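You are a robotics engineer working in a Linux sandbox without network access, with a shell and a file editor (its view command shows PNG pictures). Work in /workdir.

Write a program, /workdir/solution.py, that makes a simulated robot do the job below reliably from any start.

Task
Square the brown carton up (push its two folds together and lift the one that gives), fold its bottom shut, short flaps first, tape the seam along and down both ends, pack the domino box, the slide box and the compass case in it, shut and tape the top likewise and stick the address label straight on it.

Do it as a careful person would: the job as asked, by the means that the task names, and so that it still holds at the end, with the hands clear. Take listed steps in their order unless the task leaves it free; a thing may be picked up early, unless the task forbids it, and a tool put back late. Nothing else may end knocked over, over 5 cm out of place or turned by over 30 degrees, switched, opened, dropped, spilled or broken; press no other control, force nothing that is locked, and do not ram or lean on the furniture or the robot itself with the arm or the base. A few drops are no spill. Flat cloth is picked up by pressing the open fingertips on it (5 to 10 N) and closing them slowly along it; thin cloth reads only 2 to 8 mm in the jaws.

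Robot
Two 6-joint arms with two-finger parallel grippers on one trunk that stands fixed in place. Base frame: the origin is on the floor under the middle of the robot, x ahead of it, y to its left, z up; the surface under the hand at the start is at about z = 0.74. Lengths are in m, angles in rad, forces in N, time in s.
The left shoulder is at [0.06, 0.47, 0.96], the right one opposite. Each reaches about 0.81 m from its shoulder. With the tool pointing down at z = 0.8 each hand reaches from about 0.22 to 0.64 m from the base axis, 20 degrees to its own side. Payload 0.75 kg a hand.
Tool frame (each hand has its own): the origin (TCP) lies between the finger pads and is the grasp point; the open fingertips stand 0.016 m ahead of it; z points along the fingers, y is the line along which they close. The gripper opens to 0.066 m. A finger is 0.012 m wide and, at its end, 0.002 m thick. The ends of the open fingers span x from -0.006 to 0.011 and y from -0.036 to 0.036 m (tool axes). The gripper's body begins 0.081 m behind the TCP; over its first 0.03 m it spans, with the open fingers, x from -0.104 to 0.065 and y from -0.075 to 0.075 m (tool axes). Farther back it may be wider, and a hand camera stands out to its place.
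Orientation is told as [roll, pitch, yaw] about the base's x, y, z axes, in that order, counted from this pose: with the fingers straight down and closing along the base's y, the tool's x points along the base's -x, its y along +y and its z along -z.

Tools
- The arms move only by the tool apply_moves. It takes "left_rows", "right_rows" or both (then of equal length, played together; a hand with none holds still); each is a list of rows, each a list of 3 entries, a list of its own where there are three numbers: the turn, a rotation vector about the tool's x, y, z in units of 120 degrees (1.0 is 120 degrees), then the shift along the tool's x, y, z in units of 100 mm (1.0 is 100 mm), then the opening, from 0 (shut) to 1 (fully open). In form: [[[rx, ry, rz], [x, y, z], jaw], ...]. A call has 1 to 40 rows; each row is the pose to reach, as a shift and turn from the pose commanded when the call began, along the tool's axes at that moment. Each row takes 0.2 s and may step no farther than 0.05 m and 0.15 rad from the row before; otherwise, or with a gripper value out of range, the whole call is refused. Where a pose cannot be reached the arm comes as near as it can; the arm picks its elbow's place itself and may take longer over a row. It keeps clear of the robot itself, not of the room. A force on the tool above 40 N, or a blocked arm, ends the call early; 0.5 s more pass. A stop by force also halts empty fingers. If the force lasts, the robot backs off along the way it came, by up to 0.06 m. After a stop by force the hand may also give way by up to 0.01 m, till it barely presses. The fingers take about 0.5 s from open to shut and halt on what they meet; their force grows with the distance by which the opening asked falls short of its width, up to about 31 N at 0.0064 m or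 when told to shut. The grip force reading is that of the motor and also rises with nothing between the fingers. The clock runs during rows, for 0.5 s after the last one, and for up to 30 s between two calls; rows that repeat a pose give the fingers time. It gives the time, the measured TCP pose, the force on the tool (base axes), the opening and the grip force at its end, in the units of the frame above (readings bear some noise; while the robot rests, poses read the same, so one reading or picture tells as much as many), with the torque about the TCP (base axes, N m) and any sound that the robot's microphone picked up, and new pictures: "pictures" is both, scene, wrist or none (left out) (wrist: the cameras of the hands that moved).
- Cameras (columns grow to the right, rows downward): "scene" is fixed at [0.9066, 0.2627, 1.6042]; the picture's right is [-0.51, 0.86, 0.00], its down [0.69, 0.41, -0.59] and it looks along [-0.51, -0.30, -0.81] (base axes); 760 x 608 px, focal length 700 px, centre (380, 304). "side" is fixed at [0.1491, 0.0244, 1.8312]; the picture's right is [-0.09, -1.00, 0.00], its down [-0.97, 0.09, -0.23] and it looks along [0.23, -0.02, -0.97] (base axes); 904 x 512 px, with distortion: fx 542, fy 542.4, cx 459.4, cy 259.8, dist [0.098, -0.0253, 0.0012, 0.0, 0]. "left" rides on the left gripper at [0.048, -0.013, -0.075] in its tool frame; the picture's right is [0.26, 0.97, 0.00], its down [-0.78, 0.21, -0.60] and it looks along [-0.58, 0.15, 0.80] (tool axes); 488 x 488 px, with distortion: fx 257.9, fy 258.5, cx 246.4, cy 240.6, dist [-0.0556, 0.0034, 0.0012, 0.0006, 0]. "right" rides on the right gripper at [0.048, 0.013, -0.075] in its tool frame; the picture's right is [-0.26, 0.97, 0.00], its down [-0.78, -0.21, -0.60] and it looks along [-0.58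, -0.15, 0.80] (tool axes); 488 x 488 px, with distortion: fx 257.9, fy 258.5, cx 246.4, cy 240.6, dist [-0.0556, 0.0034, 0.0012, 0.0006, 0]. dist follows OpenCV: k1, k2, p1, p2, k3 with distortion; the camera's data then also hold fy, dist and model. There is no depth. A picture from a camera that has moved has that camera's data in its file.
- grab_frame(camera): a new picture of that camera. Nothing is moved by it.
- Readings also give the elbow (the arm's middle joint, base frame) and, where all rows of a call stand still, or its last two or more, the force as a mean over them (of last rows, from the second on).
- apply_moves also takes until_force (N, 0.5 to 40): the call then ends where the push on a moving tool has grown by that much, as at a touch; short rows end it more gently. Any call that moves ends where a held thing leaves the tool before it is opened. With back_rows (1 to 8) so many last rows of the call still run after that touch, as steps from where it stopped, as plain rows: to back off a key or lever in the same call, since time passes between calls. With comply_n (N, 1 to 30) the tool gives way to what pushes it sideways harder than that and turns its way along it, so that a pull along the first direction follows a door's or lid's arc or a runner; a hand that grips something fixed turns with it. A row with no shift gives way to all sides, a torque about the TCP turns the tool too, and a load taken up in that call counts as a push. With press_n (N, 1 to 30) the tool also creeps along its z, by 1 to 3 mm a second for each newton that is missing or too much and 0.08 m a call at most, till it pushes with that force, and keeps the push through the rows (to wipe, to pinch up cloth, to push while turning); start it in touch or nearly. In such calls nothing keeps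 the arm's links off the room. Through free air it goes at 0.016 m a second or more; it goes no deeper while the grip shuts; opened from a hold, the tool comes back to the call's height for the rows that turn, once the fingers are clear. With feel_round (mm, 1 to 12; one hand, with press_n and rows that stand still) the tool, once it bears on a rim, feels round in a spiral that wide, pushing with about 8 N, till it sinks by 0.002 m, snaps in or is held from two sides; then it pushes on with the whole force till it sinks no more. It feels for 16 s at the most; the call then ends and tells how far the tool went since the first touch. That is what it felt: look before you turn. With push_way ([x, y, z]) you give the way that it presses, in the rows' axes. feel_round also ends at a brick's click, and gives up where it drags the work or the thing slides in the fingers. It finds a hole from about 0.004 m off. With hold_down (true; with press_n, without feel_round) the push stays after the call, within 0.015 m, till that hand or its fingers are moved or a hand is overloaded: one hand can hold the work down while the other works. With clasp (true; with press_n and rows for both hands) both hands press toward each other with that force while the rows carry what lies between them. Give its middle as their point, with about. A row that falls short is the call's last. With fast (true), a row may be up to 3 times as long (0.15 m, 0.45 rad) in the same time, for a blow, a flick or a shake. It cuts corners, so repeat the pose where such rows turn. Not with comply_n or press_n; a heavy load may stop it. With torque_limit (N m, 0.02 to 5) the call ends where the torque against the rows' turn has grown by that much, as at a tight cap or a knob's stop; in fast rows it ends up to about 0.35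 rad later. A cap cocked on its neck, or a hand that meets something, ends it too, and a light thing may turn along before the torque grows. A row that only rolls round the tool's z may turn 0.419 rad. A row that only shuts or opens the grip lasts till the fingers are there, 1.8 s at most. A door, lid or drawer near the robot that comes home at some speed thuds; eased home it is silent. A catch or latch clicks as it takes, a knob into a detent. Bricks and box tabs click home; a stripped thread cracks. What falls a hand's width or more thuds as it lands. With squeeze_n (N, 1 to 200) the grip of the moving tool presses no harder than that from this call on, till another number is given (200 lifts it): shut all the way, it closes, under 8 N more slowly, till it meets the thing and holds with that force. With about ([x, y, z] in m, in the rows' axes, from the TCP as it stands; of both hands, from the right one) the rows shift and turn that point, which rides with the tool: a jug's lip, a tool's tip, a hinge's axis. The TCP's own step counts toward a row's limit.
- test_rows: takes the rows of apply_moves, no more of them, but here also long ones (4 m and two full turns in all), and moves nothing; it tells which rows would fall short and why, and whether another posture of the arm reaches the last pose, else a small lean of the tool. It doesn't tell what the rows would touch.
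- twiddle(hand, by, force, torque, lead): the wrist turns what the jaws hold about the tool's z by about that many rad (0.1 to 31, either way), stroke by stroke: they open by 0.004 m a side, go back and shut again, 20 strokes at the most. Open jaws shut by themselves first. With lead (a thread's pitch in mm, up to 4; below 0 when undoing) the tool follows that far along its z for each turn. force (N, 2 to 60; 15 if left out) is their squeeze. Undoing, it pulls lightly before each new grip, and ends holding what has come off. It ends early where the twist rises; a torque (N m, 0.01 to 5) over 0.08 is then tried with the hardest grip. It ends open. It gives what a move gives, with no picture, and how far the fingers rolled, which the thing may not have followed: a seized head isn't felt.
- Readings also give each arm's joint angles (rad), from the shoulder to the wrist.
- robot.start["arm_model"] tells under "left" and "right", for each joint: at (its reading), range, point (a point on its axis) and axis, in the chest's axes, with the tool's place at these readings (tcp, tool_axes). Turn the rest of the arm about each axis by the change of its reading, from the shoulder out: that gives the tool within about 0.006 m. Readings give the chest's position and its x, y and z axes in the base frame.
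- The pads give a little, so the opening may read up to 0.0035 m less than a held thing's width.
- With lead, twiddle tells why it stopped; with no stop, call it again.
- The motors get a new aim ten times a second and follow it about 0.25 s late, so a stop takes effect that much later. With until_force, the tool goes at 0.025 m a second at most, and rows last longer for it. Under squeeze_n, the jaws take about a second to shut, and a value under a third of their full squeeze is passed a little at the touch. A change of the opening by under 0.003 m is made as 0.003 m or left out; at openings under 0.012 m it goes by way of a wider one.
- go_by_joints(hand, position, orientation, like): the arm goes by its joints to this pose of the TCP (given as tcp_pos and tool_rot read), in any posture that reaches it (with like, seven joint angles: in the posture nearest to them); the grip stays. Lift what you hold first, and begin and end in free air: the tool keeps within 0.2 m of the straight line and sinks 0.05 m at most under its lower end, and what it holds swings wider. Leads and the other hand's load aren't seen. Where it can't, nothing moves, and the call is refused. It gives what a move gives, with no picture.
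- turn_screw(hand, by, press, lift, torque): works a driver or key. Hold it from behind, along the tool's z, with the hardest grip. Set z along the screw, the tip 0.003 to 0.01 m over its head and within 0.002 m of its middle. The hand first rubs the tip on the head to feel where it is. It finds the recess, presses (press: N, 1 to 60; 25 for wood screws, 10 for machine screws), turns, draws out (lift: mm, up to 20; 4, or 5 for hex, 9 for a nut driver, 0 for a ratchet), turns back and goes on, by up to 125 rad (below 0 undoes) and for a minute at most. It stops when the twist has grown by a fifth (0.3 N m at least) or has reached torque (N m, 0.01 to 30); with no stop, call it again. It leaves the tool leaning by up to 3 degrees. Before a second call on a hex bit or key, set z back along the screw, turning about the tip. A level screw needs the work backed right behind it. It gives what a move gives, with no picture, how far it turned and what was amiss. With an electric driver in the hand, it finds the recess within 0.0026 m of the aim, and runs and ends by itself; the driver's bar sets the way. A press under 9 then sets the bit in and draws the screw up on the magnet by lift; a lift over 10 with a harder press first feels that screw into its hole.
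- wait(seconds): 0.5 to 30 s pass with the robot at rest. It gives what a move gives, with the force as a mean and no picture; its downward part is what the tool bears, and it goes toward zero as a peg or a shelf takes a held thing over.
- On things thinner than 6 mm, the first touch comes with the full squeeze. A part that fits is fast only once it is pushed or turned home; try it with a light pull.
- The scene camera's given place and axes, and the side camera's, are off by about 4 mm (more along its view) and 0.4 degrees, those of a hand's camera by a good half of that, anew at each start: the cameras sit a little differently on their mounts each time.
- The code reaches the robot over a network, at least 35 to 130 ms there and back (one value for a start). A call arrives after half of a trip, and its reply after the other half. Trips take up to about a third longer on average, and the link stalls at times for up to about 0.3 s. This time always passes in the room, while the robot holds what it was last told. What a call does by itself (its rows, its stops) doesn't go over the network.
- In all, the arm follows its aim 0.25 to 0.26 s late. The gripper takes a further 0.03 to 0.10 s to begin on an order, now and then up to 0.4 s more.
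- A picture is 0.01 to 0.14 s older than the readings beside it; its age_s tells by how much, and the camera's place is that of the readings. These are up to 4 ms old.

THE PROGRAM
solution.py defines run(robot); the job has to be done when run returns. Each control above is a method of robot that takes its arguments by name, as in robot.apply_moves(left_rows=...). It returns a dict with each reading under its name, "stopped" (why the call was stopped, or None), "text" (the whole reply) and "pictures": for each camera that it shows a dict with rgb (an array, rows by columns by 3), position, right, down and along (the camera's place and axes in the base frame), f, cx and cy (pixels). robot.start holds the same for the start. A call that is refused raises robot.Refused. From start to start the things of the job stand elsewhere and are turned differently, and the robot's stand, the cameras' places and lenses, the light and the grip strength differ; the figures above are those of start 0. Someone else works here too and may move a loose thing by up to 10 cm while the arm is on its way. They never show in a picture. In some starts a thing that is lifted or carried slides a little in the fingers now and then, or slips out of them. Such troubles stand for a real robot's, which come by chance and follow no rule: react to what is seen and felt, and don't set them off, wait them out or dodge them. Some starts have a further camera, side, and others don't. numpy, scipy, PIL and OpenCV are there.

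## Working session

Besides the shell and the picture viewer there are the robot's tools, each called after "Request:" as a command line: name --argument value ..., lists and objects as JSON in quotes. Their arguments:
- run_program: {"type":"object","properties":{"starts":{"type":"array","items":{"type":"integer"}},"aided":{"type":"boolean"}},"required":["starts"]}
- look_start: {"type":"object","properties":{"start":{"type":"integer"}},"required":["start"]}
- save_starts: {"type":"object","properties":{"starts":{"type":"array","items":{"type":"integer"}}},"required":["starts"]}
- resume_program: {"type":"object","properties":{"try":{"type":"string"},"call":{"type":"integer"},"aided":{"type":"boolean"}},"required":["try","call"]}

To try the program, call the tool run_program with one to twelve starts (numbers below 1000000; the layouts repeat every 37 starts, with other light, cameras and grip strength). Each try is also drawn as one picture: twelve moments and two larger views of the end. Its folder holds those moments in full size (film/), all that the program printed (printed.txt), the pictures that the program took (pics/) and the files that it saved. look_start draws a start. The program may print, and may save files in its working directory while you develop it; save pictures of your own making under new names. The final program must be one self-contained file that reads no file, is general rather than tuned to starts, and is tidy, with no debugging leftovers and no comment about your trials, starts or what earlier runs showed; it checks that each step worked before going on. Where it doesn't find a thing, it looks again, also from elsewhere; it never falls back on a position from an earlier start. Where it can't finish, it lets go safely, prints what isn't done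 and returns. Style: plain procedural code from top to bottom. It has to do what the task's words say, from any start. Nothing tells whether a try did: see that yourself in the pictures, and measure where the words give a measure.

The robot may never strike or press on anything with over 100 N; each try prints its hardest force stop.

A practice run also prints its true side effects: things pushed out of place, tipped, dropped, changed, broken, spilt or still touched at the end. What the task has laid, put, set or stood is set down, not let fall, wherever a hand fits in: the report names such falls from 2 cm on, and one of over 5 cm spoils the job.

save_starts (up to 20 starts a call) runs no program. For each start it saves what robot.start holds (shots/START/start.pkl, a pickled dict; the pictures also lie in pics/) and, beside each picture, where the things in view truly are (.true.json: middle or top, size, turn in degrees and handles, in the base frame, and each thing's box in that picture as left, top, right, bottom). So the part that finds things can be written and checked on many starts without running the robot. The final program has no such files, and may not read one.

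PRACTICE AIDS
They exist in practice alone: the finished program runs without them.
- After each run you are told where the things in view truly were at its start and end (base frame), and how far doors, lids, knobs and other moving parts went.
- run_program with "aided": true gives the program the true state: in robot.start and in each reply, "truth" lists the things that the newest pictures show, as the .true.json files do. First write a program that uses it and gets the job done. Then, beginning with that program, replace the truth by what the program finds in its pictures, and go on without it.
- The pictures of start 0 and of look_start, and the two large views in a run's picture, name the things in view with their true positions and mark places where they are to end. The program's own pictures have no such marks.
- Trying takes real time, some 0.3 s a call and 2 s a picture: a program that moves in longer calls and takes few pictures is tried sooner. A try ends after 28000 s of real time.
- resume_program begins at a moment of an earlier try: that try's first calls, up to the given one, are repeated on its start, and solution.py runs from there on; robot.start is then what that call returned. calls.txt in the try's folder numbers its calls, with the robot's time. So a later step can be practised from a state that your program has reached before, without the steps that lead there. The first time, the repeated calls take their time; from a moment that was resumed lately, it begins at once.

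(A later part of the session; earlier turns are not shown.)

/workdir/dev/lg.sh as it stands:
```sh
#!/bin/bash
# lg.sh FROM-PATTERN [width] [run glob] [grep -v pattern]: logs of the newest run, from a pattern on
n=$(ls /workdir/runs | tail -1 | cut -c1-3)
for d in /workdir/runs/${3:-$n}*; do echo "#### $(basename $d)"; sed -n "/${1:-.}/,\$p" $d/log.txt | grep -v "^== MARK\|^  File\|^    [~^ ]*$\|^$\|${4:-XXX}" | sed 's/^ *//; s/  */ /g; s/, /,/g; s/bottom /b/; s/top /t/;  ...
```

Request:
run_program --starts '[3,5,9,12,17,22]' --aided true

```text
start 3: the program ran to its end; ended at 481 s after 309 calls; force stops 2, the hardest at 41 N; side effects: none; picture: runs/076_start3/film.png
truly, at the start (base frame, m): domino box middle [0.39, 0.351, 0.758], turned 162.0 degrees; brown carton inside top [0.412, 0.09, 0.818], turned -120.0 degrees; slide box middle [0.323, 0.248, 0.758], turned 13.0 degrees; compass case middle [0.313, -0.446, 0.755], turned -3.0 degrees; address label middle [0.533, 0.309, 0.815], turned -112.0 degrees; brown carton back bottom flap middle [0.298, -0.016, 0.751], turned to 0.0 degrees (shut 90.0, open 0.0); brown carton right bottom flap middle [0.283, -0.049, 0.744], turned to -0.0 degrees (shut 90.0, open 0.0); brown carton back wall middle [0.372, -0.06, 0.751], turned to 178.0 degrees (shut 90.0, open 0.0); brown carton right wall middle [0.354, -0.091, 0.744], turned to 2.0 degrees (shut 90.0, open 0.0); brown carton left bottom flap middle [0.395, 0.141, 0.748], turned to 0.0 degrees (shut 90.0, open 0.0); label feeder middle [0.566, 0.295, 0.777], turned -112.0 degrees; brown carton front bottom flap middle [0.374, 0.113, 0.742], turned to 0.0 degrees (shut 90.0, open 0.0); brown carton back top flap middle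 [0.447, -0.104, 0.751], turned to 0.0 degrees (shut 90.0, open 0.0); brown carton right top flap middle [0.426, -0.132, 0.744], turned to -0.0 degrees (shut 90.0, open 0.0); brown carton left wall middle [0.466, 0.1, 0.748], turned to 2.0 degrees (shut 90.0, open 0.0); brown carton front top flap middle [0.523, 0.026, 0.742], turned to 0.0 degrees (shut 90.0, open 0.0)
truly, at the end (base frame, m): brown carton middle [0.365, -0.05, 0.864], turned -40.0 degrees; domino box middle [0.389, 0.347, 0.758], turned 162.0 degrees; brown carton inside top [0.414, 0.009, 0.906], turned -40.0 degrees; slide box middle [0.323, 0.248, 0.758], turned 13.0 degrees; compass case middle [0.314, -0.435, 0.755], turned 26.0 degrees; address label middle [0.533, 0.309, 0.815], turned -112.0 degrees; brown carton left bottom flap middle [0.35, 0.053, 0.946], turned to -1.5 degrees (shut 90.0, open 0.0); brown carton front bottom flap middle [0.367, -0.048, 0.95], turned to 5.0 degrees (shut 90.0, open 0.0); brown carton left wall middle [0.351, 0.052, 0.864], turned to 61.9 degrees (shut 90.0, open 0.0); brown carton right bottom flap middle [0.51, -0.067, 0.934], turned to 48.3 degrees (shut 90.0, open 0.0); brown carton back bottom flap middle [0.518, 0.022, 0.946], turned to -27.5 degrees (shut 90.0, open 0.0); brown carton right wall middle [0.521, -0.093, 0.864], turned to 61.9 degrees (shut 90.0, open 0.0); brown carton left top flap middle [0.351, 0.052, 0.782], turned to 0.0 degrees (shut 90.0, open 0.0); brown carton back wall middle [0.506, 0.009, 0.864], turned to 118.1 degrees (shut 90.0, open 0.0); blue tape gun middle [0.422, -0.288, 0.769], turned 9.0 degrees; brown carton front top flap middle [0.365, -0.05, 0.778], turned to 0.5 degrees (shut 90.0, open 0.0)
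truly, parts that move: brown carton back bottom flap turns from 90 (shut) to 0 (open) degrees: 0 at the start, -39.7 to 0 on the way, -27.5 at the end; brown carton right bottom flap turns from 90 (shut) to 0 (open) degrees: -0 at the start, -9.5 to 114.1 on the way, 48.3 at the end; brown carton back wall turns from 90 (shut) to 0 (open) degrees: 178 at the start, 45 to 178 on the way, 118.1 at the end; brown carton right wall turns from 90 (shut) to 0 (open) degrees: 2 at the start, 2 to 135 on the way, 61.9 at the end; brown carton left bottom flap turns from 90 (shut) to 0 (open) degrees: 0 at the start, -5.8 to 1.7 on the way, -1.5 at the end; brown carton front bottom flap turns from 90 (shut) to 0 (open) degrees: 0 at the start, -0.1 to 15 on the way, 5 at the end; brown carton back top flap turns from 90 (shut) to 0 (open) degrees: 0 at the start, 0 to 12.6 on the way, 3 at the end; brown carton right top flap turns from 90 (shut) to 0 (open) degrees: -0 at the start, -10 to -0 on the way, -1.4 at the end
FAIL Failed('the carton is not as it should be')

start 5: the program ran to its end; ended at 645 s after 459 calls; force stops 0; side effects: lot dominoes was dropped, not set down; picture: runs/076_start5/film.png
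truly, at the start (base frame, m): brown carton middle [0.375, 0.129, 0.742], turned -98.0 degrees; domino box middle [0.359, 0.411, 0.758], turned 30.0 degrees; brown carton inside top [0.334, 0.135, 0.818], turned -98.0 degrees; slide box middle [0.314, 0.298, 0.758], turned -168.0 degrees; compass case middle [0.379, -0.427, 0.755], turned -137.0 degrees; address label middle [0.605, 0.339, 0.815], turned -81.0 degrees; brown carton back bottom flap middle [0.269, -0.008, 0.751], turned to 0.0 degrees (shut 90.0, open 0.0); brown carton back wall middle [0.354, -0.02, 0.751], turned to 178.0 degrees (shut 90.0, open 0.0); brown carton right bottom flap middle [0.268, -0.043, 0.744], turned to -0.0 degrees (shut 90.0, open 0.0); brown carton right wall middle [0.35, -0.055, 0.744], turned to 2.0 degrees (shut 90.0, open 0.0); brown carton back top flap middle [0.44, -0.032, 0.751], turned to 0.0 degrees (shut 90.0, open 0.0); brown carton front bottom flap middle [0.29, 0.141, 0.742], turned to 0.0 degrees (shut 90.0, open 0.0); brown carton right top flap middle [0.431, -0.066, 0.744], turned to -0.0 degrees (shut 90.0, open 0.0); brown carton left bottom flap middle [0.299, 0.175, 0.748], turned to 0.0 degrees (shut 90.0, open 0.0); brown carton left wall middle [0.38, 0.164, 0.748], turned to 2.0 degrees (shut 90.0, open 0.0); brown carton front top flap middle [0.461, 0.117, 0.742], turned to 0.0 degrees (shut 90.0, open 0.0)
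truly, at the end (base frame, m): brown carton middle [0.436, -0.017, 0.79], turned -93.0 degrees; domino box middle [0.357, -0.06, 0.765], turned -4.0 degrees; brown carton inside top [0.359, -0.013, 0.748], turned -93.0 degrees; slide box middle [0.402, 0.186, 0.758], turned 177.0 degrees; compass case middle [0.379, -0.427, 0.755], turned -137.0 degrees; address label middle [0.605, 0.339, 0.815], turned -81.0 degrees; brown carton left top flap middle [0.365, 0.095, 0.872], turned to -0.0 degrees (shut 90.0, open 0.0); brown carton front top flap middle [0.436, -0.017, 0.876], turned to 0.3 degrees (shut 90.0, open 0.0); brown carton left wall middle [0.365, 0.095, 0.79], turned to 87.5 degrees (shut 90.0, open 0.0); brown carton back top flap middle [0.282, -0.016, 0.876], turned to 0.1 degrees (shut 90.0, open 0.0); brown carton left bottom flap middle [0.364, 0.057, 0.745], turned to 89.8 degrees (shut 90.0, open 0.0); brown carton back wall middle [0.282, -0.016, 0.79], turned to 92.5 degrees (shut 90.0, open 0.0); brown carton front bottom flap middle [0.398, -0.015, 0.742], turned to 90.0 degrees (shut 90.0, open 0.0); brown carton back bottom flap middle [0.32, -0.018, 0.742], turned to 90.1 degrees (shut 90.0, open 0.0); brown carton right top flap middle [0.353, -0.128, 0.872], turned to 0.0 degrees (shut 90.0, open 0.0); brown carton right bottom flap middle [0.353, -0.09, 0.745], turned to 89.7 degrees (shut 90.0, open 0.0)
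truly, parts that move: brown carton back bottom flap turns from 90 (shut) to 0 (open) degrees: 0 at the start, -2.3 to 90.3 on the way, 90.1 at the end; brown carton back wall turns from 90 (shut) to 0 (open) degrees: 178 at the start, 45.6 to 178 on the way, 92.5 at the end; brown carton right bottom flap turns from 90 (shut) to 0 (open) degrees: -0 at the start, -0 to 115.8 on the way, 89.7 at the end; brown carton right wall turns from 90 (shut) to 0 (open) degrees: 2 at the start, 2 to 134.4 on the way, 87.5 at the end; brown carton back top flap turns from 90 (shut) to 0 (open) degrees: 0 at the start, -0.9 to 1.3 on the way, 0.1 at the end; brown carton front bottom flap turns from 90 (shut) to 0 (open) degrees: 0 at the start, -0.9 to 90.3 on the way, 90 at the end; brown carton right top flap turns from 90 (shut) to 0 (open) degrees: -0 at the start, -0 to -0 on the way, 0 at the end; brown carton left bottom flap turns from 90 (shut) to 0 (open) degrees: 0 at the start, -0.2 to 104.9 on the way, 89.8 at the end
FAIL Failed('the left arm was stopped on its way')

start 9: the program ran to its end; ended at 1097 s after 788 calls; force stops 0; side effects: none; picture: runs/076_start9/film.png
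truly, at the start (base frame, m): brown carton middle [0.45, 0.067, 0.742], turned -90.0 degrees; domino box middle [0.402, 0.382, 0.758], turned 126.0 degrees; brown carton inside top [0.408, 0.067, 0.818], turned -90.0 degrees; slide box middle [0.284, 0.271, 0.758], turned -89.0 degrees; compass case middle [0.492, -0.448, 0.755], turned -164.0 degrees; address label middle [0.526, 0.308, 0.815], turned -90.0 degrees; brown carton back bottom flap middle [0.364, -0.082, 0.751], turned to 0.0 degrees (shut 90.0, open 0.0); label feeder middle [0.561, 0.307, 0.777], turned -90.0 degrees; brown carton back wall middle [0.45, -0.082, 0.751], turned to 178.0 degrees (shut 90.0, open 0.0); brown carton front bottom flap middle [0.364, 0.067, 0.742], turned to 0.0 degrees (shut 90.0, open 0.0); brown carton back top flap middle [0.536, -0.082, 0.751], turned to 0.0 degrees (shut 90.0, open 0.0); brown carton left bottom flap middle [0.368, 0.103, 0.748], turned to 0.0 degrees (shut 90.0, open 0.0); blue tape gun middle [0.454, -0.304, 0.769], turned 10.0 degrees; brown carton left wall middle [0.45, 0.103, 0.748], turned to 2.0 degrees (shut 90.0, open 0.0); brown carton front top flap middle [0.536, 0.067, 0.742], turned to 0.0 degrees (shut 90.0, open 0.0); brown carton left top flap middle [0.532, 0.103, 0.748], turned to 0.0 degrees (shut 90.0, open 0.0)
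truly, at the end (base frame, m): brown carton middle [0.389, 0.058, 0.79], turned -23.0 degrees; address label middle [0.375, 0.023, 0.84], turned -114.0 degrees; blue tape gun middle [0.457, -0.323, 0.769], turned -10.0 degrees; label feeder middle [0.561, 0.307, 0.777], turned -90.0 degrees
truly, parts that move: brown carton back bottom flap turns from 90 (shut) to 0 (open) degrees: 0 at the start, -0.3 to 90.3 on the way, 90 at the end; brown carton back wall turns from 90 (shut) to 0 (open) degrees: 178 at the start, 45.9 to 178 on the way, 91.6 at the end; brown carton front bottom flap turns from 90 (shut) to 0 (open) degrees: 0 at the start, -1.6 to 90.3 on the way, 90 at the end; brown carton back top flap turns from 90 (shut) to 0 (open) degrees: 0 at the start, -1.5 to 90.3 on the way, 90.2 at the end; brown carton left bottom flap turns from 90 (shut) to 0 (open) degrees: 0 at the start, 0 to 106 on the way, 89.7 at the end; brown carton left wall turns from 90 (shut) to 0 (open) degrees: 2 at the start, 2 to 134.1 on the way, 88.4 at the end; brown carton front top flap turns from 90 (shut) to 0 (open) degrees: 0 at the start, -1.3 to 90.3 on the way, 90.3 at the end; brown carton left top flap turns from 90 (shut) to 0 (open) degrees: 0 at the start, 0 to 108.2 on the way, 90 at the end

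start 12: the program ran to its end; ended at 1164 s after 835 calls; force stops 0; side effects: lot slides was dropped, not set down; lot compass was dropped, not set down; lot dominoes was dropped, not set down; picture: runs/076_start12/film.png
truly, at the start (base frame, m): brown carton middle [0.45, 0.117, 0.742], turned -90.0 degrees; domino box middle [0.429, 0.336, 0.758], turned 72.0 degrees; brown carton inside top [0.408, 0.117, 0.818], turned -90.0 degrees; slide box middle [0.317, 0.297, 0.758], turned 9.0 degrees; compass case middle [0.518, -0.4, 0.755], turned 123.0 degrees; address label middle [0.526, 0.358, 0.815], turned -90.0 degrees; brown carton left bottom flap middle [0.368, 0.153, 0.748], turned to 0.0 degrees (shut 90.0, open 0.0); brown carton left wall middle [0.45, 0.153, 0.748], turned to 2.0 degrees (shut 90.0, open 0.0); label feeder middle [0.561, 0.357, 0.777], turned -90.0 degrees; brown carton front bottom flap middle [0.364, 0.117, 0.742], turned to 0.0 degrees (shut 90.0, open 0.0); brown carton left top flap middle [0.532, 0.153, 0.748], turned to 0.0 degrees (shut 90.0, open 0.0); brown carton front top flap middle [0.536, 0.117, 0.742], turned to 0.0 degrees (shut 90.0, open 0.0); brown carton back bottom flap middle [0.364, -0.032, 0.751], turned to 0.0 degrees (shut 90.0, open 0.0); brown carton right bottom flap middle [0.368, -0.068, 0.744], turned to -0.0 degrees (shut 90.0, open 0.0); brown carton back wall middle [0.45, -0.032, 0.751], turned to 178.0 degrees (shut 90.0, open 0.0); brown carton right wall middle [0.45, -0.068, 0.744], turned to 2.0 degrees (shut 90.0, open 0.0)
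truly, at the end (base frame, m): brown carton middle [0.385, 0.058, 0.79], turned -24.0 degrees; address label middle [0.385, 0.019, 0.84], turned -112.0 degrees; blue tape gun middle [0.456, -0.275, 0.769], turned -11.0 degrees; label feeder middle [0.561, 0.357, 0.777], turned -90.0 degrees
truly, parts that move: brown carton left bottom flap turns from 90 (shut) to 0 (open) degrees: 0 at the start, 0 to 106.2 on the way, 89.7 at the end; brown carton left wall turns from 90 (shut) to 0 (open) degrees: 2 at the start, 2 to 126.8 on the way, 88.4 at the end; brown carton front bottom flap turns from 90 (shut) to 0 (open) degrees: 0 at the start, -1.7 to 90.3 on the way, 90 at the end; brown carton left top flap turns from 90 (shut) to 0 (open) degrees: 0 at the start, 0 to 105.6 on the way, 90 at the end; brown carton front top flap turns from 90 (shut) to 0 (open) degrees: 0 at the start, -1.6 to 90.3 on the way, 90.3 at the end; brown carton back bottom flap turns from 90 (shut) to 0 (open) degrees: 0 at the start, -1.5 to 90.3 on the way, 90 at the end; brown carton right bottom flap turns from 90 (shut) to 0 (open) degrees: -0 at the start, -0 to 115.6 on the way, 89.7 at the end; brown carton back wall turns from 90 (shut) to 0 (open) degrees: 178 at the start, 53.2 to 178 on the way, 91.6 at the end

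start 17: the program ran to its end; ended at 427 s after 350 calls; force stops 4, the hardest at 57 N; side effects: none; picture: runs/076_start17/film.png
truly, at the start (base frame, m): brown carton middle [0.362, 0.058, 0.742], turned -74.0 degrees; domino box middle [0.447, 0.347, 0.758], turned 58.0 degrees; brown carton inside top [0.321, 0.047, 0.818], turned -74.0 degrees; slide box middle [0.318, 0.249, 0.758], turned 171.0 degrees; compass case middle [0.489, -0.442, 0.755], turned 135.0 degrees; address label middle [0.597, 0.267, 0.815], turned -79.0 degrees; brown carton back bottom flap middle [0.32, -0.11, 0.751], turned to 0.0 degrees (shut 90.0, open 0.0); brown carton back wall middle [0.403, -0.086, 0.751], turned to 178.0 degrees (shut 90.0, open 0.0); brown carton back top flap middle [0.486, -0.063, 0.751], turned to 0.0 degrees (shut 90.0, open 0.0); brown carton front bottom flap middle [0.279, 0.034, 0.742], turned to 0.0 degrees (shut 90.0, open 0.0); brown carton left wall middle [0.352, 0.092, 0.748], turned to 2.0 degrees (shut 90.0, open 0.0); brown carton left top flap middle [0.432, 0.114, 0.748], turned to 0.0 degrees (shut 90.0, open 0.0); brown carton left bottom flap middle [0.273, 0.069, 0.748], turned to 0.0 degrees (shut 90.0, open 0.0); brown carton front top flap middle [0.445, 0.082, 0.742], turned to 0.0 degrees (shut 90.0, open 0.0); blue tape gun middle [0.447, -0.298, 0.769], turned 9.0 degrees; label feeder middle [0.632, 0.274, 0.777], turned -79.0 degrees
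truly, at the end (base frame, m): brown carton middle [0.472, 0.099, 0.742], turned -90.0 degrees; domino box middle [0.447, 0.347, 0.758], turned 58.0 degrees; brown carton inside top [0.43, 0.099, 0.819], turned -90.0 degrees; slide box middle [0.318, 0.249, 0.758], turned 171.0 degrees; compass case middle [0.489, -0.442, 0.755], turned 135.0 degrees; address label middle [0.597, 0.268, 0.815], turned -79.0 degrees; brown carton left wall middle [0.472, 0.134, 0.748], turned to 2.0 degrees (shut 90.0, open 0.0); brown carton right wall middle [0.473, -0.086, 0.744], turned to 2.0 degrees (shut 90.0, open 0.0); brown carton left bottom flap middle [0.39, 0.134, 0.748], turned to 0.4 degrees (shut 90.0, open 0.0); brown carton back wall middle [0.473, -0.051, 0.751], turned to 178.0 degrees (shut 90.0, open 0.0); brown carton front bottom flap middle [0.386, 0.099, 0.742], turned to -0.0 degrees (shut 90.0, open 0.0); brown carton right top flap middle [0.556, -0.085, 0.745], turned to 0.3 degrees (shut 90.0, open 0.0); brown carton back top flap middle [0.559, -0.05, 0.751], turned to 0.1 degrees (shut 90.0, open 0.0); brown carton back bottom flap middle [0.387, -0.051, 0.752], turned to -1.0 degrees (shut 90.0, open 0.0); brown carton left top flap middle [0.555, 0.135, 0.749], turned to -1.2 degrees (shut 90.0, open 0.0); blue tape gun middle [0.481, -0.27, 0.769], turned 16.0 degrees
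truly, parts that move: brown carton back bottom flap turns from 90 (shut) to 0 (open) degrees: 0 at the start, -1 to 1.1 on the way, -1 at the end; brown carton back wall turns from 90 (shut) to 0 (open) degrees: 178 at the start, 177.8 to 178 on the way, 178 at the end; brown carton back top flap turns from 90 (shut) to 0 (open) degrees: 0 at the start, -0.9 to 0.4 on the way, 0.1 at the end; brown carton front bottom flap turns from 90 (shut) to 0 (open) degrees: 0 at the start, 0 to 1.9 on the way, -0 at the end; brown carton left wall turns from 90 (shut) to 0 (open) degrees: 2 at the start, 2 to 2.2 on the way, 2 at the end; brown carton left top flap turns from 90 (shut) to 0 (open) degrees: 0 at the start, -1.3 to 0.1 on the way, -1.2 at the end; brown carton left bottom flap turns from 90 (shut) to 0 (open) degrees: 0 at the start, -1.5 to 0.4 on the way, 0.4 at the end; brown carton front top flap turns from 90 (shut) to 0 (open) degrees: 0 at the start, -0.2 to 1.7 on the way, 1.3 at the end
FAIL Failed('the flat carton does not slide')

start 22: the program ran to its end; ended at 270 s after 194 calls; force stops 0; side effects: lot carton right is still touched; lot carton back is still touched; picture: runs/076_start22/film.png
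truly, at the start (base frame, m): brown carton middle [0.45, 0.167, 0.742], turned -90.0 degrees; domino box middle [0.3, 0.352, 0.758], turned -110.0 degrees; brown carton inside top [0.408, 0.167, 0.818], turned -90.0 degrees; slide box middle [0.422, 0.347, 0.758], turned -145.0 degrees; compass case middle [0.365, -0.365, 0.755], turned 26.0 degrees; address label middle [0.526, 0.408, 0.815], turned -90.0 degrees; brown carton left bottom flap middle [0.368, 0.203, 0.748], turned to 0.0 degrees (shut 90.0, open 0.0); brown carton back bottom flap middle [0.364, 0.018, 0.751], turned to 0.0 degrees (shut 90.0, open 0.0); brown carton right bottom flap middle [0.368, -0.018, 0.744], turned to -0.0 degrees (shut 90.0, open 0.0); brown carton front bottom flap middle [0.364, 0.167, 0.742], turned to 0.0 degrees (shut 90.0, open 0.0); brown carton left wall middle [0.45, 0.203, 0.748], turned to 2.0 degrees (shut 90.0, open 0.0); label feeder middle [0.561, 0.407, 0.777], turned -90.0 degrees; brown carton back wall middle [0.45, 0.018, 0.751], turned to 178.0 degrees (shut 90.0, open 0.0); brown carton right wall middle [0.45, -0.018, 0.744], turned to 2.0 degrees (shut 90.0, open 0.0); brown carton left top flap middle [0.532, 0.203, 0.748], turned to 0.0 degrees (shut 90.0, open 0.0); blue tape gun middle [0.454, -0.204, 0.769], turned 10.0 degrees
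truly, at the end (base frame, m): brown carton middle [0.466, 0.087, 0.742], turned -89.0 degrees; domino box middle [0.3, 0.352, 0.758], turned -110.0 degrees; slide box middle [0.421, 0.349, 0.758], turned -144.0 degrees; compass case middle [0.362, -0.373, 0.755], turned 56.0 degrees; address label middle [0.526, 0.408, 0.815], turned -90.0 degrees; brown carton right wall middle [0.467, 0.002, 0.814], turned to 111.2 degrees (shut 90.0, open 0.0); brown carton back wall middle [0.465, 0.141, 0.885], turned to 68.8 degrees (shut 90.0, open 0.0); brown carton right bottom flap middle [0.384, 0.001, 0.814], turned to 0.0 degrees (shut 90.0, open 0.0); brown carton right top flap middle [0.549, 0.004, 0.814], turned to 1.3 degrees (shut 90.0, open 0.0); brown carton left wall middle [0.464, 0.226, 0.813], turned to 111.2 degrees (shut 90.0, open 0.0); brown carton back bottom flap middle [0.379, 0.14, 0.885], turned to 0.0 degrees (shut 90.0, open 0.0); brown carton back top flap middle [0.551, 0.142, 0.885], turned to -0.4 degrees (shut 90.0, open 0.0); brown carton left top flap middle [0.546, 0.227, 0.813], turned to 0.0 degrees (shut 90.0, open 0.0); brown carton left bottom flap middle [0.381, 0.225, 0.813], turned to -0.5 degrees (shut 90.0, open 0.0); brown carton front bottom flap middle [0.379, 0.086, 0.743], turned to 1.2 degrees (shut 90.0, open 0.0); label feeder middle [0.561, 0.407, 0.777], turned -90.0 degrees
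truly, parts that move: brown carton left bottom flap turns from 90 (shut) to 0 (open) degrees: 0 at the start, -0.5 to 0 on the way, -0.5 at the end; brown carton back bottom flap turns from 90 (shut) to 0 (open) degrees: 0 at the start, 0 to 0 on the way, 0 at the end; brown carton right bottom flap turns from 90 (shut) to 0 (open) degrees: -0 at the start, -0 to -0 on the way, 0 at the end; brown carton front bottom flap turns from 90 (shut) to 0 (open) degrees: 0 at the start, 0 to 1.7 on the way, 1.2 at the end; brown carton left wall turns from 90 (shut) to 0 (open) degrees: 2 at the start, 2 to 111.2 on the way, 111.2 at the end; brown carton back wall turns from 90 (shut) to 0 (open) degrees: 178 at the start, 68.8 to 178 on the way, 68.8 at the end; brown carton right wall turns from 90 (shut) to 0 (open) degrees: 2 at the start, 2 to 111.2 on the way, 111.2 at the end; brown carton left top flap turns from 90 (shut) to 0 (open) degrees: 0 at the start, 0 to 0 on the way, 0 at the end
FAIL Failed('the right arm does not reach')
```

```bash
cd /workdir/dev; grep -h "^STEP" ../runs/076_start9/log.txt | cut -c1-70; for s in 3 17 22; do ./lg.sh "STEP 1 " 140 076_start$s "THING" | tail -42; done
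```

```text
STEP 0 finding the carton done t=94 real 84 
STEP 1 finding the other things done t=94 real 8 
STEP 2 making room done t=94 real 0 
STEP 3 squaring the carton done t=227 real 150 
STEP 4 standing it up done t=262 real 37 
STEP 5 folding its bottom done t=400 real 173 
STEP 6 turning it done t=432 real 35 
STEP 7 taping its bottom done t=555 real 180 
STEP 8 turning it over done t=605 real 58 
STEP 9 packing done t=715 real 123 
STEP 10 folding its top done t=854 real 207 
STEP 11 turning it again done t=886 real 45 
STEP 12 taping its top done t=1009 real 219 
STEP 13 labelling done t=1090 real 110 
STEP 14 putting the tape gun back done t=1097 real 3 
FIT [ .364 -.023 .864] y-91 82,4,44,-18,1,1,1,-0,0 .71 42/48 94/110 21/42 120/170 err [-1 -1 -1] dev [2 1 1]
C [.287,-.015,.864] y-90.0 T90 c82 82 b0,44,-16,0 t1,?,1,0
enter right fold_first_flap .15 1
C [.293,-.014,.864] y-88.0 T90 c87 87 b-0,112,-16,0 t-2,0,?,0
C [.292,-.014,.864] y-88.0 T90 c82 82 b-0,68,-16,0 t-1,0,?,0
FIT [ .367 -.022 .864] y-88 82,3,69,-17,3,1,1,-0,0 .72 86/103 110/134 83/122 146/208 err [-1 -1 0] dev [2 1 1]
flap 4 2:-8 2:-8 4:-12 0:-15
flap 6 -17:274 -17:274 -16:268 -20:255
flap 5 68:83 68:83 68:80 72:67
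flap 7 3:90 4:94 3:90 0:75
FIT [ .367 -.022 .864] y-88 82,3,69,-17,3,0,1,-0,0 .73 86/103 110/135 87/122 147/208 err [-1 0 -1] dev [2 1 1]
enter left fold_other_flaps .28 0
enter right fold_other_flaps .45 1
FIT [ .367 -.022 .864] y-88 83,-0,71,-18,-1,0,1,-0,0 .72 51/60 103/131 18/27 42/61 err [-1 0 -1] dev [2 1 2]
#253 t=396 | r [ .344 -.136 .952] e[ 44 -22 35] r[ 7.1 -15.1 .2] F[-1 -2 9] w5.5 STOP stopped in row 21 (right hand): the force on the tool 
C [.305,-.043,.897] y-76.0 T104 c69 69 b14,60,-35,-3 t-1,-7,?,0
FIT [ .376 -.042 .864] y-91 83,49,90,-24,90,0,1,-0,0 .12 28/177 13/82 7/93 1/41 err [ -6 4 -23] dev [40 31 36]
FIT [ .405 -.058 .864] y-78 83,52,89,-24,89,0,1,-0,0 .18 56/154 11/93 5/109 0/25 err [ 26 -11 -22] dev [31 35 36]
enter left fold_other_flaps .42 5
C [.303,-.044,.898] y-75.0 T105 c70 70 b13,61,-32,-2 t-1,-2,?,0
#267 t=422 | r [ .296 -.111 .933] e[ 0 3 13] r[ 2.9 -3.2 2.5] F[-3 -1 5] w25.5 right hand out of reach,approached as far as the arm can: row
C [.287,-.014,.864] y-79.0 T90 c68 68 b3,58,-31,-1 t-3,-1,?,0
FIT [ .37 -.03 .866] y-76 81,30,90,48,90,0,1,-0,0 .23 13/77 39/91 1/41 18/79 err [-5 -3 -9] dev [39 33 28]
FIT [ .426 -.062 .864] y-129 83,26,90,50,90,0,1,-0,0 .16 27/101 16/113 1/14 1/26 err [ 48 -42 -10] dev [107 51 27]
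enter right press_long_flap .39 4
C [.365,-.049,.864] y-41.0 T90 c61 61 b7,49,-29,-1 t-1,?,3,0
C [.363,-.05,.864] y-43.0 T90 c58 58 b10,49,-40,-6 t2,?,3,0
FIT [ .36 -.027 .864] y-91 83,90,90,26,90,0,1,-0,0 .12 11/54 11/77 7/67 0/17 err [-59 -6 -14] dev [85 52 23]
FIT [ .487 -.046 .864] y-136 82,91,90,28,90,0,1,-0,0 .10 13/79 20/161 5/107 0/23 err [ 77 -32 -15] dev [148 99 24]
enter left press_long_flap .46 1
#289 t=455 | l [.426 .027 .978] e[39 15 50] r[-4.8 -.4 7.1] F[-1 1 2] w0.0 STOP stopped in row 4 (left hand): the force on the tool passed i
C [.365,-.049,.864] y-40.0 T90 c61 61 b6,48,-28,-2 t0,?,3,0
FIT [ .363 -.026 .864] y-90 78,51,86,53,88,0,1,-0,0 .09 11/79 16/182 19/201 11/178 err [-60 2 -14] dev [80 65 22]
FIT [.459 0. .863] y-57 80,57,89,51,90,0,1,-0,0 .25 17/82 61/152 11/145 56/181 err [ 28 18 -16] dev [40 24 23]
FIT [ .361 -.029 .864] y-91 81,52,88,57,89,0,1,-0,0 .10 11/89 26/201 21/221 11/172 err [-62 -2 -15] dev [82 61 22]
FIT [.463 .003 .863] y-60 82,56,88,49,90,0,1,-0,0 .25 21/128 66/162 16/151 58/188 err [ 32 20 -15] dev [41 26 23]
FAIL Traceback (most recent call last):
t0 = time.time(); STEPS[k][1](); h = heard()
find_carton((4,) + (6,) * 8,flaps=True)
raise Failed('the carton is not as it should be')
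<run_path>.Failed: the carton is not as it should be
C [.365,-.05,.864] y-40.0 T90 c62 62 b5,48,-28,-2 t0,?,?,0
#228 t=305 | l [.477 .099 .755] e[-1 1 -6] r[.5 0. .1] F[ 2 -1 0] w0.0 | r [ .529 -.261 .815] e[17 5 40] r[ 1.4 -3.1 -1.3] F[-4 -1 2] w66.0 
C [.503,-.03,.808] y-81.0 T37 c2 2 b1,-1,1,-1 t?,-1,-0,0
C [.503,-.051,.763] y-82.0 T11 c2 2 b1,-1,1,-1 t?,-1,?,0
FIT [ .51 -.125 .772] y-83 21,1,0,0,2,0,0,-0,2 .43 65/152 52/112 54/104 45/109 err [ -1 1 -11] dev [ 1 3 20]
FIT [ .511 -.125 .772] y-83 21,0,0,0,1,0,0,-0,2 .42 62/152 51/111 50/103 46/109 err [ -1 1 -11] dev [ 1 3 21]
FIT [ .511 -.128 .75 ] y-83 9,0,0,-1,-1,0,0,-0,-2 .40 60/150 57/107 60/117 27/110 err [ -1 -4 -35] dev [ 1 4 27]
FIT [ .51 -.125 .772] y-83 21,0,0,0,1,0,0,-0,2 .43 63/152 51/112 51/104 47/109 err [ -1 1 -11] dev [ 1 3 21]
FIT [ .51 -.116 .79 ] y-83 37,0,-0,-1,0,0,0,1,1 .24 24/151 26/115 47/117 17/68 err [-1 11 10] dev [ 2 14 30]
FIT [ .508 -.094 .808] y-82 61,0,-0,-1,-0,0,0,-0,0 .15 21/154 13/78 31/114 1/62 err [-4 36 31] dev [ 5 42 53]
FIT [ .494 -.152 .817] y-64 99,0,-0,-0,-0,0,0,0,-0 .07 6/108 11/90 6/113 7/130 err [-12 -21 42] dev [ 37 116 63]
enter left square_up .39 0
enter right square_up -.37 0
FIT [ .51 -.126 .771] y-83 19,1,0,0,2,0,0,-0,2 .42 84/150 54/115 0/26 12/42 err [-2 0 -8] dev [ 1 3 22]
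FIT [ .51 -.126 .771] y-83 19,1,0,0,2,0,0,-0,2 .42 84/150 54/115 0/26 12/42 err [-2 0 -8] dev [ 1 3 22]
#264 t=348 | l [.486 .071 .758] e[1 0 2] r[.2 0. .1] F[ 0 0 -1] w0.0 | r [ .54 -.285 .821] e[ 26 -14 42] r[ 1.3 -3.5 -2.9] F[-5 -1 0] w66.0 
C [.509,-.022,.806] y-81.0 T36 c2 2 b1,-1,1,-1 t?,-1,-0,0
C [.509,-.025,.799] y-82.0 T32 c2 2 b1,-1,1,-1 t?,-1,-0,0
FIT [ .511 -.083 .817] y-91 68,0,0,1,0,0,0,-1,0 .14 19/159 10/91 12/152 28/70 err [ 41 -104 69] dev [ 1 48 68]
FIT [ .416 -.007 .817] y-90 71,0,-0,1,0,0,0,-2,-0 .11 32/150 15/169 7/84 0/80 err [-54 -28 69] dev [ 0 51 70]
FIT [.47 .021 .746] y-91 2,0,-1,-1,-1,1,-0,-1,-1 .86 149/160 133/160 66/75 109/116 err [ 0 -1 -1] dev [1 1 1]
enter left slide_flat .46 2
enter right slide_flat .46 7
FIT [.47 .021 .745] y-91 2,0,-1,-1,-1,1,-0,-1,-1 .80 93/108 97/114 52/54 38/53 err [ 0 -1 -2] dev [1 1 1]
FIT [.47 .021 .745] y-90 2,0,-1,-1,-1,1,-0,-1,-1 .78 99/112 97/121 50/62 44/56 err [ 0 0 -2] dev [1 1 1]
enter left slide_flat .48 2
enter right slide_flat .48 7
FIT [.47 .021 .745] y-90 2,0,-1,-1,-1,1,-0,-1,-1 .76 90/110 93/114 45/54 39/53 err [ 0 0 -2] dev [1 1 1]
FIT [.47 .021 .745] y-90 2,0,-1,-1,-1,1,-0,-1,-1 .81 99/113 100/122 53/62 48/55 err [-1 0 -2] dev [1 1 1]
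enter left slide_flat .48 2
enter right slide_flat .48 7
FIT [.47 .021 .745] y-90 2,0,-1,-1,-1,1,-0,-1,-1 .77 90/108 97/115 44/53 36/53 err [-1 0 -1] dev [1 1 1]
FIT [.471 .021 .745] y-90 2,0,-1,-1,-1,1,-0,-1,-1 .80 101/113 104/123 51/62 44/55 err [-1 0 -2] dev [1 1 1]
enter left slide_flat .48 2
enter right slide_flat .48 7
FIT [.471 .021 .745] y-90 2,0,-1,-1,-1,1,-0,-1,-1 .78 91/108 96/114 47/55 38/52 err [-1 0 -1] dev [1 1 1]
FIT [.471 .021 .745] y-90 2,0,-1,-1,-1,1,-0,-1,-1 .78 96/112 98/122 53/62 43/56 err [-1 -1 -2] dev [1 1 1]
FAIL Traceback (most recent call last):
t0 = time.time(); STEPS[k][1](); h = heard()
slide_flat()
raise Failed('the flat carton does not slide')
<run_path>.Failed: the flat carton does not slide
C [.472,.099,.742] y-90.0 T0 c2 2 b-0,1,-1,0 t?,0,0,-1
#### 076_start22
STEP 1 finding the other things done t=98 real 7 
site [.458 .03 ] -90.0
STEP 2 making room done t=138 real 36 
enter left slide_flat .46 0
enter right slide_flat .28 5
FIT [.449 .092 .746] y-90 2,0,0,0,0,0,0,0,0 .75 101/112 54/95 54/56 64/80 err [-1 -1 -1] dev [1 1 1]
FIT [.457 .03 .746] y-90 2,0,0,0,0,0,0,0,0 .75 105/112 58/99 54/62 65/81 err [-1 -1 -1] dev [1 1 1]
enter left square_up .34 0
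enter right square_up .19 0
FIT [.458 .03 .745] y-90 2,0,0,0,0,0,0,0,0 .74 143/154 68/107 17/29 20/24 err [-1 -1 -1] dev [0 1 1]
C [.463,-.004,.743] y-89.0 T1 c76 76 b0,0,0,0 t0,?,0,0
C [.462,-.003,.757] y-88.0 T7 c20 20 b2,0,0,-0 t0,?,-0,0
FIT [ .462 -.072 .778] y-88 27,1,0,0,1,0,0,-3,-2 .58 76/123 9/43 79/112 82/125 err [ -1 -1 -11] dev [ 1 2 13]
FIT [ .462 -.072 .777] y-88 27,1,0,0,1,0,0,-3,-2 .56 72/123 9/44 77/112 79/125 err [ -1 -1 -11] dev [ 1 2 13]
FIT [ .463 -.079 .747] y-88 3,0,0,-0,1,0,0,-0,-0 .31 59/140 3/60 49/117 27/114 err [ 0 -8 -42] dev [ 2 9 33]
FIT [ .462 -.072 .778] y-88 27,1,0,0,1,0,0,-3,-2 .58 75/122 11/44 78/112 81/125 err [ -1 -1 -11] dev [ 1 2 13]
FIT [ .461 -.073 .79 ] y-89 25,1,0,-0,1,-0,0,-1,3 .55 92/126 20/47 68/109 51/121 err [-2 -2 1] dev [ 2 2 12]
FIT [ .46 -.082 .807] y-89 57,0,0,0,1,0,0,0,-0 .17 37/118 0/24 20/122 10/102 err [ -3 -11 18] dev [ 2 28 32]
FIT [ .46 -.07 .817] y-88 112,0,-0,0,-0,0,0,0,0 .14 9/84 12/81 30/81 5/135 err [-3 1 28] dev [ 3 95 39]
enter left square_up .47 0
enter right square_up .2 0
FIT [ .462 -.071 .779] y-88 29,1,0,0,1,0,0,-3,-2 .56 93/130 50/83 5/19 11/34 err [ 0 0 -10] dev [ 1 2 13]
C [.464,.004,.753] y-86.0 T4 c78 78 b1,0,0,-0 t0,1,-0,0
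C [.463,.004,.744] y-86.0 T1 c83 83 b1,0,0,-0 t?,1,-0,0
FIT [ .469 -.006 .816] y-88 64,0,1,0,-0,0,0,1,-0 .14 25/156 0/24 5/119 30/118 err [ 2 -36 22] dev [ 4 27 19]
FIT [.464 .016 .815] y-90 70,0,-0,0,0,0,-0,1,1 .23 51/157 18/52 5/127 28/88 err [ -3 -14 21] dev [ 2 32 22]
FIT [.471 .013 .747] y-89 2,-0,0,-0,-0,-0,0,-0,-1 .25 70/157 1/55 8/101 33/120 err [ 4 -17 -46] dev [ 2 20 47]
FIT [.467 .028 .779] y-90 45,-0,0,-1,-1,0,0,-8,-1 .50 100/150 20/49 27/119 72/104 err [ 0 -2 -14] dev [1 4 8]
FIT [.466 .029 .792] y-90 42,-0,1,1,0,0,-0,-1,-0 .74 136/150 15/49 91/119 79/95 err [-1 -1 -2] dev [1 1 1]
enter left square_up .47 0
enter right square_up .47 0
FIT [.466 .029 .792] y-90 42,-0,1,1,0,0,-0,-1,-0 .73 134/148 9/31 8/10 28/35 err [-1 -1 -2] dev [0 1 1]
C [.466,.087,.748] y-89.0 T3 c87 87 b1,0,0,-0 t1,1,-0,0
C [.466,.087,.742] y-89.0 T0 c90 90 b1,0,0,-0 t?,1,-0,0
FAIL Traceback (most recent call last):
t0 = time.time(); STEPS[k][1](); h = heard()
move(right=[at_folds(F,0,a,0,.028)[1] for a in angles],step=.008,forces={'right': -force * Z})
raise Failed('the %s arm does not reach' % hand)
<run_path>.Failed: the right arm does not reach
C [.466,.087,.742] y-89.0 T0 c111 111 b1,0,0,-0 t?,1,-0,0
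```

```bash
cd /workdir/dev; ./lg.sh "STEP 8 " 150 076_start12 "FIT\|flap " | sed -n '1,/STEP 9/p'; ./lg.sh "STEP 8 " 170 076_start5 "FIT\|flap "; cat ../runs/076_start12/printed.txt; ls ../runs/076_start12 | grep -v keep_ | tr '\n' ' '
```

```text
#### 076_start12
STEP 8 turning it over done t=617 real 61 
THING slide box [.314 .298] 9 err [ .2 -1.1] .4 spread [1. 1.2] 22/23 0/0
THING compass case [ .515 -.396] 124 err [-.3 1.5] .8 spread [.5 .5] 33/54 40/71
THING label [.522 .358] -90 err [-.8 -1.2] .2 spread [.8 .6] 53/53 29/30
THING domino box [.404 .379] 98 err [ .5 -2.4] -1.7 spread [1.1 1.2] 35/70 0/0
THING tape gun [ .456 -.261] -1 spread [.3 .3] 11/124 171/198
THING domino box [.404 .383] 101 err [-.3 1.5] 1.3 spread [.2 .3] 25/38 0/0 42/96
THING domino box [.404 .383] 101 err [-.2 1.5] 1.3 spread [.2 .3] 42/96
enter left pack_box .12 0
enter left pack_box .16 0
T domino box [.356,-.043,.765] y171.0 T5 [.744,.786]
C [.435,-.015,.79] y-94.0 T90 c88 88 b90,90,90,90 t0,-0,-0,0
T domino box [.356,-.043,.765] y171.0 T5 [.744,.786]
C [.435,-.015,.79] y-94.0 T90 c88 88 b90,90,90,90 t0,-0,-0,0
THING slide box [.314 .297] 10 err [ .4 -1.6] .6 spread [.8 .6] 40/40 18/25
THING compass case [ .514 -.397] 125 err [-1. 1.4] 1.7 spread [.6 .5] 21/27 50/71
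THING label [.522 .358] -90 err [-.9 -1.4] .3 spread [.7 .6] 53/53 17/20
THING tape gun [ .456 -.261] -1 spread [.3 .3] 8/46 168/198
THING slide box [.313 .296] 9 err [-.9 -2.7] .5 spread [.3 .1] 22/32 0/0 57/98
THING slide box [.313 .296] 9 err [-.9 -2.7] .5 spread [.3 .1] 56/98
enter left pack_box .16 0
enter left pack_box .17 0
T slide box [.38,.045,.765] y5.0 T0 [.747,.783]
C [.435,-.015,.79] y-94.0 T90 c88 88 b90,90,90,90 t0,-0,-0,0
T slide box [.38,.045,.765] y5.0 T0 [.747,.783]
C [.435,-.015,.79] y-94.0 T90 c88 88 b90,90,90,90 t0,-0,-0,0
THING compass case [ .514 -.397] 125 err [-1. 1.3] 1.9 spread [.6 .5] 20/29 47/71
THING label [.522 .358] -90 err [-.9 -1.2] .3 spread [.8 .6] 53/53 28/33
THING tape gun [ .456 -.261] -1 spread [.3 .3] 1/42 168/198
THING compass case [ .517 -.396] 122 err [1.9 2.2] -.7 spread [.4 .5] 18/29 21/34 52/88
THING compass case [ .52 -.401] 122 err [ 5.1 -3. ] -.6 spread [.2 .2] 70/82
enter right pack_box .41 0
enter right pack_box .46 0
T compass case [.38,-.008,.792] y2.0 T30 [.761,.822]
C [.435,-.015,.79] y-94.0 T90 c88 88 b90,90,90,90 t0,-0,-0,0
T compass case [.38,-.008,.792] y2.0 T30 [.761,.822]
C [.435,-.015,.79] y-94.0 T90 c88 88 b90,90,90,90 t0,-0,-0,0
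STEP 9 packing done t=763 real 159 thud,thud,thud
#### 076_start5
STEP 8 turning it over done t=580 real 58 
THING domino box [.361 .415] 30 err [2.3 3.6] .2 spread [1.3 .9] 20/46 36/44
THING slide box [.317 .301] 13 err [3.2 3. ] .6 spread [1.3 1.4] 7/12 18/25
THING compass case [ .382 -.43 ] 43 err [ 3. -3.2] .1 spread [.5 .5] 0/0 61/62
THING label [.604 .342] -80 err [-.8 2.6] 1.1 spread [1.1 .8] 39/47 30/42
THING tape gun [ .482 -.288] 1 spread [.5 .4] 1/55 150/178
THING domino box [.42 .41] 30 err [-3.2 6.8] -.3 spread [1.1 .7] 7/28 46/56 53/119
THING domino box [.443 .404] 33 err [-4.7 3.6] 2.9 spread [.5 .4] 21/27 22/54 29/114
THING domino box [.444 .403] 30 err [-4.5 2.7] .1 spread [.2 .2] 24/34 30/56 50/99
THING domino box [.441 .401] 32 err [-7.4 1.3] 2.2 spread [.4 .3] 33/96
enter left pack_box .16 0
enter left pack_box .16 0
T domino box [.357,-.06,.765] y-4.0 T0 [.747,.783]
C [.436,-.017,.79] y-93.0 T90 c88 88 b90,90,90,90 t0,0,0,-0
T domino box [.357,-.06,.765] y-4.0 T0 [.747,.783]
C [.436,-.017,.79] y-93.0 T90 c88 88 b90,90,90,90 t0,0,0,-0
THING slide box [.314 .301] 13 err [-.2 2.9] .6 spread [1. .7] 37/39 14/30
THING compass case [ .382 -.43 ] 43 err [ 3. -3.1] -.0 spread [.4 .5] 3/24 61/62
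THING label [.604 .341] -79 err [-1.1 2. ] 1.6 spread [1.1 .7] 40/47 20/30
THING tape gun [ .482 -.288] 1 spread [.5 .4] 10/39 151/178
THING slide box [.311 .3 ] 12 err [-3.1 2.4] .0 spread [.2 .1] 4/8 9/38 66/96
THING slide box [.311 .3 ] 12 err [-3.1 2.4] .0 spread [.2 .1] 65/96
enter left pack_box .16 0
#454 t=644 | l [.419 .153 .97 ] e[ 22 139 -17] r[-1.2 -5.9 8.2] F[0 0 0] w0.0 STOP stopped in row 9 (left hand): the held thing left the tool; the commanded pose is now t
FAIL k_box
((above,T),) = meet_carton(prepare,(1,) + (4,) * 8)
paths = prepare()
return [enter(hand,[[shifted(T,(.95 - foot) * Z),T]],obstacles(['carton']),None,.015)]
travel(hand,q[0],jaw,room)
raise Failed('the %s arm was stopped on its way' % hand)
<run_path>.Failed: the left arm was stopped on its way
C [.436,-.017,.79] y-93.0 T90 c88 ? b90,90,90,90 t0,0,0,-0
calls.txt film film.png log.txt mark_1.pkl mark_10.pkl mark_11.pkl mark_12.pkl mark_13.pkl mark_14.pkl mark_15.pkl mark_2.pkl mark_3.pkl mark_4.pkl mark_5.pkl mark_6.pkl mark_7.pkl mark_8.pkl mark_9.pkl mark_label.pkl mark_near.pkl mark_wall.pkl pics printed.txt solution.py 
```

```bash
cd /workdir/runs; grep "MARK 9\|MARK 10" 076_start12/log.txt 076_start9/log.txt; sed -n '1,3p' 076_start12/calls.txt | cut -c1-200; awk 'NR>=462 && NR<=492' 076_start12/calls.txt | cut -c1-110; ls 076_start12/keep_*box*; cd ../dev;  ./lg.sh "STEP 8 " 150 076_start9 "FIT\|flap \|THING\|^ *C " | sed -n '1,/STEP 9/p'
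```

```text
076_start12/log.txt:== MARK 9 417
076_start12/log.txt:== MARK 10 551
076_start9/log.txt:== MARK 9 426
076_start9/log.txt:== MARK 10 522
1 0.8 s go_by_joints
2 1.6 s go_by_joints
3 3.7 s apply_moves
462 665.5 s grab_frame
463 665.6 s grab_frame
464 665.7 s grab_frame
465 669.5 s apply_moves
466 673.4 s apply_moves
467 673.5 s grab_frame
468 673.6 s grab_frame
469 673.7 s grab_frame
470 675.2 s apply_moves
471 676.0 s apply_moves
472 676.8 s apply_moves
473 678.0 s apply_moves
474 678.8 s apply_moves
475 680.8 s apply_moves
476 682.4 s apply_moves
477 686.4 s apply_moves
478 686.5 s grab_frame
479 686.5 s grab_frame
480 686.7 s grab_frame
481 686.8 s grab_frame
482 690.0 s apply_moves
483 692.7 s apply_moves
484 692.8 s grab_frame
485 692.9 s grab_frame
486 693.0 s grab_frame
487 693.1 s grab_frame
488 696.4 s apply_moves
489 696.5 s grab_frame
490 696.6 s grab_frame
491 696.8 s grab_frame
492 696.8 s grab_frame
076_start12/keep_452_box.pkl
076_start12/keep_496_box.pkl
076_start12/keep_541_box.pkl
#### 076_start9
STEP 8 turning it over done t=605 real 58 
enter left pack_box .15 0
T domino box [.366,-.046,.779] y-2.0 T7 [.758,.8]
T domino box [.366,-.046,.765] y-2.0 T7 [.744,.786]
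enter left pack_box .16 0
T slide box [.377,.019,.78] y179.0 T9 [.758,.803]
T slide box [.377,.024,.765] y178.0 T0 [.747,.783]
enter right pack_box .45 0
T compass case [.385,-.013,.803] y-180.0 T6 [.784,.821]
T compass case [.386,-.013,.798] y-180.0 T1 [.782,.813]
STEP 9 packing done t=715 real 123 
```

```bash
cd /workdir/dev; cat off.py; cat mont.py
```

```text
"""offline loader of the solution parts"""
import glob, os, pickle, json, sys
os.chdir('/workdir/dev')
for _f in sorted(glob.glob('/workdir/dev/p[0-9]*.py')) + ['/workdir/dev/dev_rt.py']:
    exec(compile(open(_f).read(), _f, 'exec'))
def log(*a, **k):
    if VERBOSE: print(*a, **k)
VERBOSE = True
def keep(*a): pass
def mark(*a): pass
def things(s):
    T = {}
    for c in ['scene', 'side', 'left', 'right']:
        f = f'/workdir/shots/{s}/pics/000_{c}.true.json'
        if os.path.exists(f):
            for t in json.load(open(f))['things']: T[t['name']] = t
    return T
def start_views(s):
    st = pickle.load(open(f'/workdir/shots/{s}/start.pkl', 'rb')); LINK['last'] = st
    S['cal'] = {n: np.zeros(18 if n in HANDS else 6) for n in st['pictures']}
    S['gain'] = {}
    return {n: view(n, p) for n, p in st['pictures'].items()}
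def starts(): return sorted(int(x) for x in os.listdir('/workdir/shots'))
def grid(ims, cols, out='/workdir/tmp/a.png', w=None):
    if w: ims = [cv2.resize(i, (w, int(i.shape[0] * w / i.shape[1])), interpolation=cv2.INTER_AREA if w < i.shape[1] else cv2.INTER_CUBIC) for i in ims]
    ims = [np.clip(i,0,255) for i in ims]
    ims = [i if i.ndim == 3 else np.dstack([i] * 3) for i in ims]
    W = max(i.shape[1] for i in ims); rows = []
    for k in range(0, len(ims), cols):
        r = ims[k:k + cols]; H = max(i.shape[0] for i in r)
        r = [cv2.copyMakeBorder(i.astype(np.uint8), 0, H - i.shape[0], 0, W - i.shape[1], 0) for i in r] + [np.zeros((H, W, 3), np.uint8)] * (cols - len(r))
        rows.append(np.hstack(r))
    cv2.imwrite(out, np.vstack(rows)[:, :, ::-1])
def draw(v, poses, outline=None, window=3):
    im = np.clip(v['rgb'],0,255).astype(np.uint8)
    body, local, outward, along, colour = (outline or carton_outline)(poses, v, window)
    P = np.einsum('nij,nj->ni', poses[body, :3, :3], local) + poses[body, :3, 3]
    O, A = (np.einsum('nij,nj->ni', poses[body, :3, :3], a) for a in (outward, along))
    if len(P):
        px, n, found, shown = find_edges(v, P, O, A, colour, window); uv = project(v, P)
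        good = found & (np.linalg.norm(px - uv, axis=1) < 1.5)
        for p, g in zip(uv, good): cv2.circle(im, tuple(np.round(p * 8).astype(int).tolist()), 10, (0, 255, 0) if g else (255, 0, 255), -1, cv2.LINE_AA, 3)
    return im
def kept(run, n):
    f = glob.glob('/workdir/runs/%s/keep_%03d_*.pkl' % (run.replace(':', '_start'), n))[0]; K = pickle.load(open(f, 'rb'))
    S.clear(); S.update(K['S']); LINK['truth'] = K['truth'] or {}
    for v in K['views']: v['rgb'] = v['rgb'].astype(np.float32)
    return K
def crop(v, im, pts, pad=15):
    p = project(v, pts); H, W = im.shape[:2]
    c = np.clip(p, 0, [W, H]); lo, hi = c.min(0) - pad, c.max(0) + pad; m = (lo + hi) / 2; r = max(hi - lo) / 2
    x0, y0, x1, y1 = int(max(0, m[0] - r)), int(max(0, m[1] - r)), int(min(W, m[0] + r)), int(min(H, m[1] + r))
    return im[y0:y1, x0:x1]
import sys, cv2, numpy as np, os
def mont(files, out, cols=3, w=620, crop=None):
    ims=[]
    for f in files:
        im=cv2.imread(f)
        if crop: im=im[crop[1]:crop[3],crop[0]:crop[2]]
        s=w/im.shape[1]
        im=cv2.resize(im,None,fx=s,fy=s,interpolation=cv2.INTER_CUBIC if s>1 else cv2.INTER_AREA)[:, :w]
        if im.shape[1]<w: im=cv2.copyMakeBorder(im,0,0,0,w-im.shape[1],0)
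        cv2.putText(im,os.path.basename(f)[:-4],(5,18),0,0.6,(0,255,0),2); ims.append(im)
    rows=[]
    for i in range(0,len(ims),cols):
        r=ims[i:i+cols]; H=max(x.shape[0] for x in r)
        r=[cv2.copyMakeBorder(x,0,H-x.shape[0],0,0,0) for x in r]+[np.zeros((H,w,3),np.uint8)]*(cols-len(r))
        rows.append(np.hstack(r))
    cv2.imwrite(out,np.vstack(rows),[cv2.IMWRITE_JPEG_QUALITY,90])
if __name__=='__main__':
    a=sys.argv[1:]; crop=None
    if a[2].startswith('c='): crop=list(map(int,a.pop(2)[2:].split(',')))
    mont(a[2:],'/workdir/tmp/v.jpg',int(a[0]),int(a[1]),crop)
```

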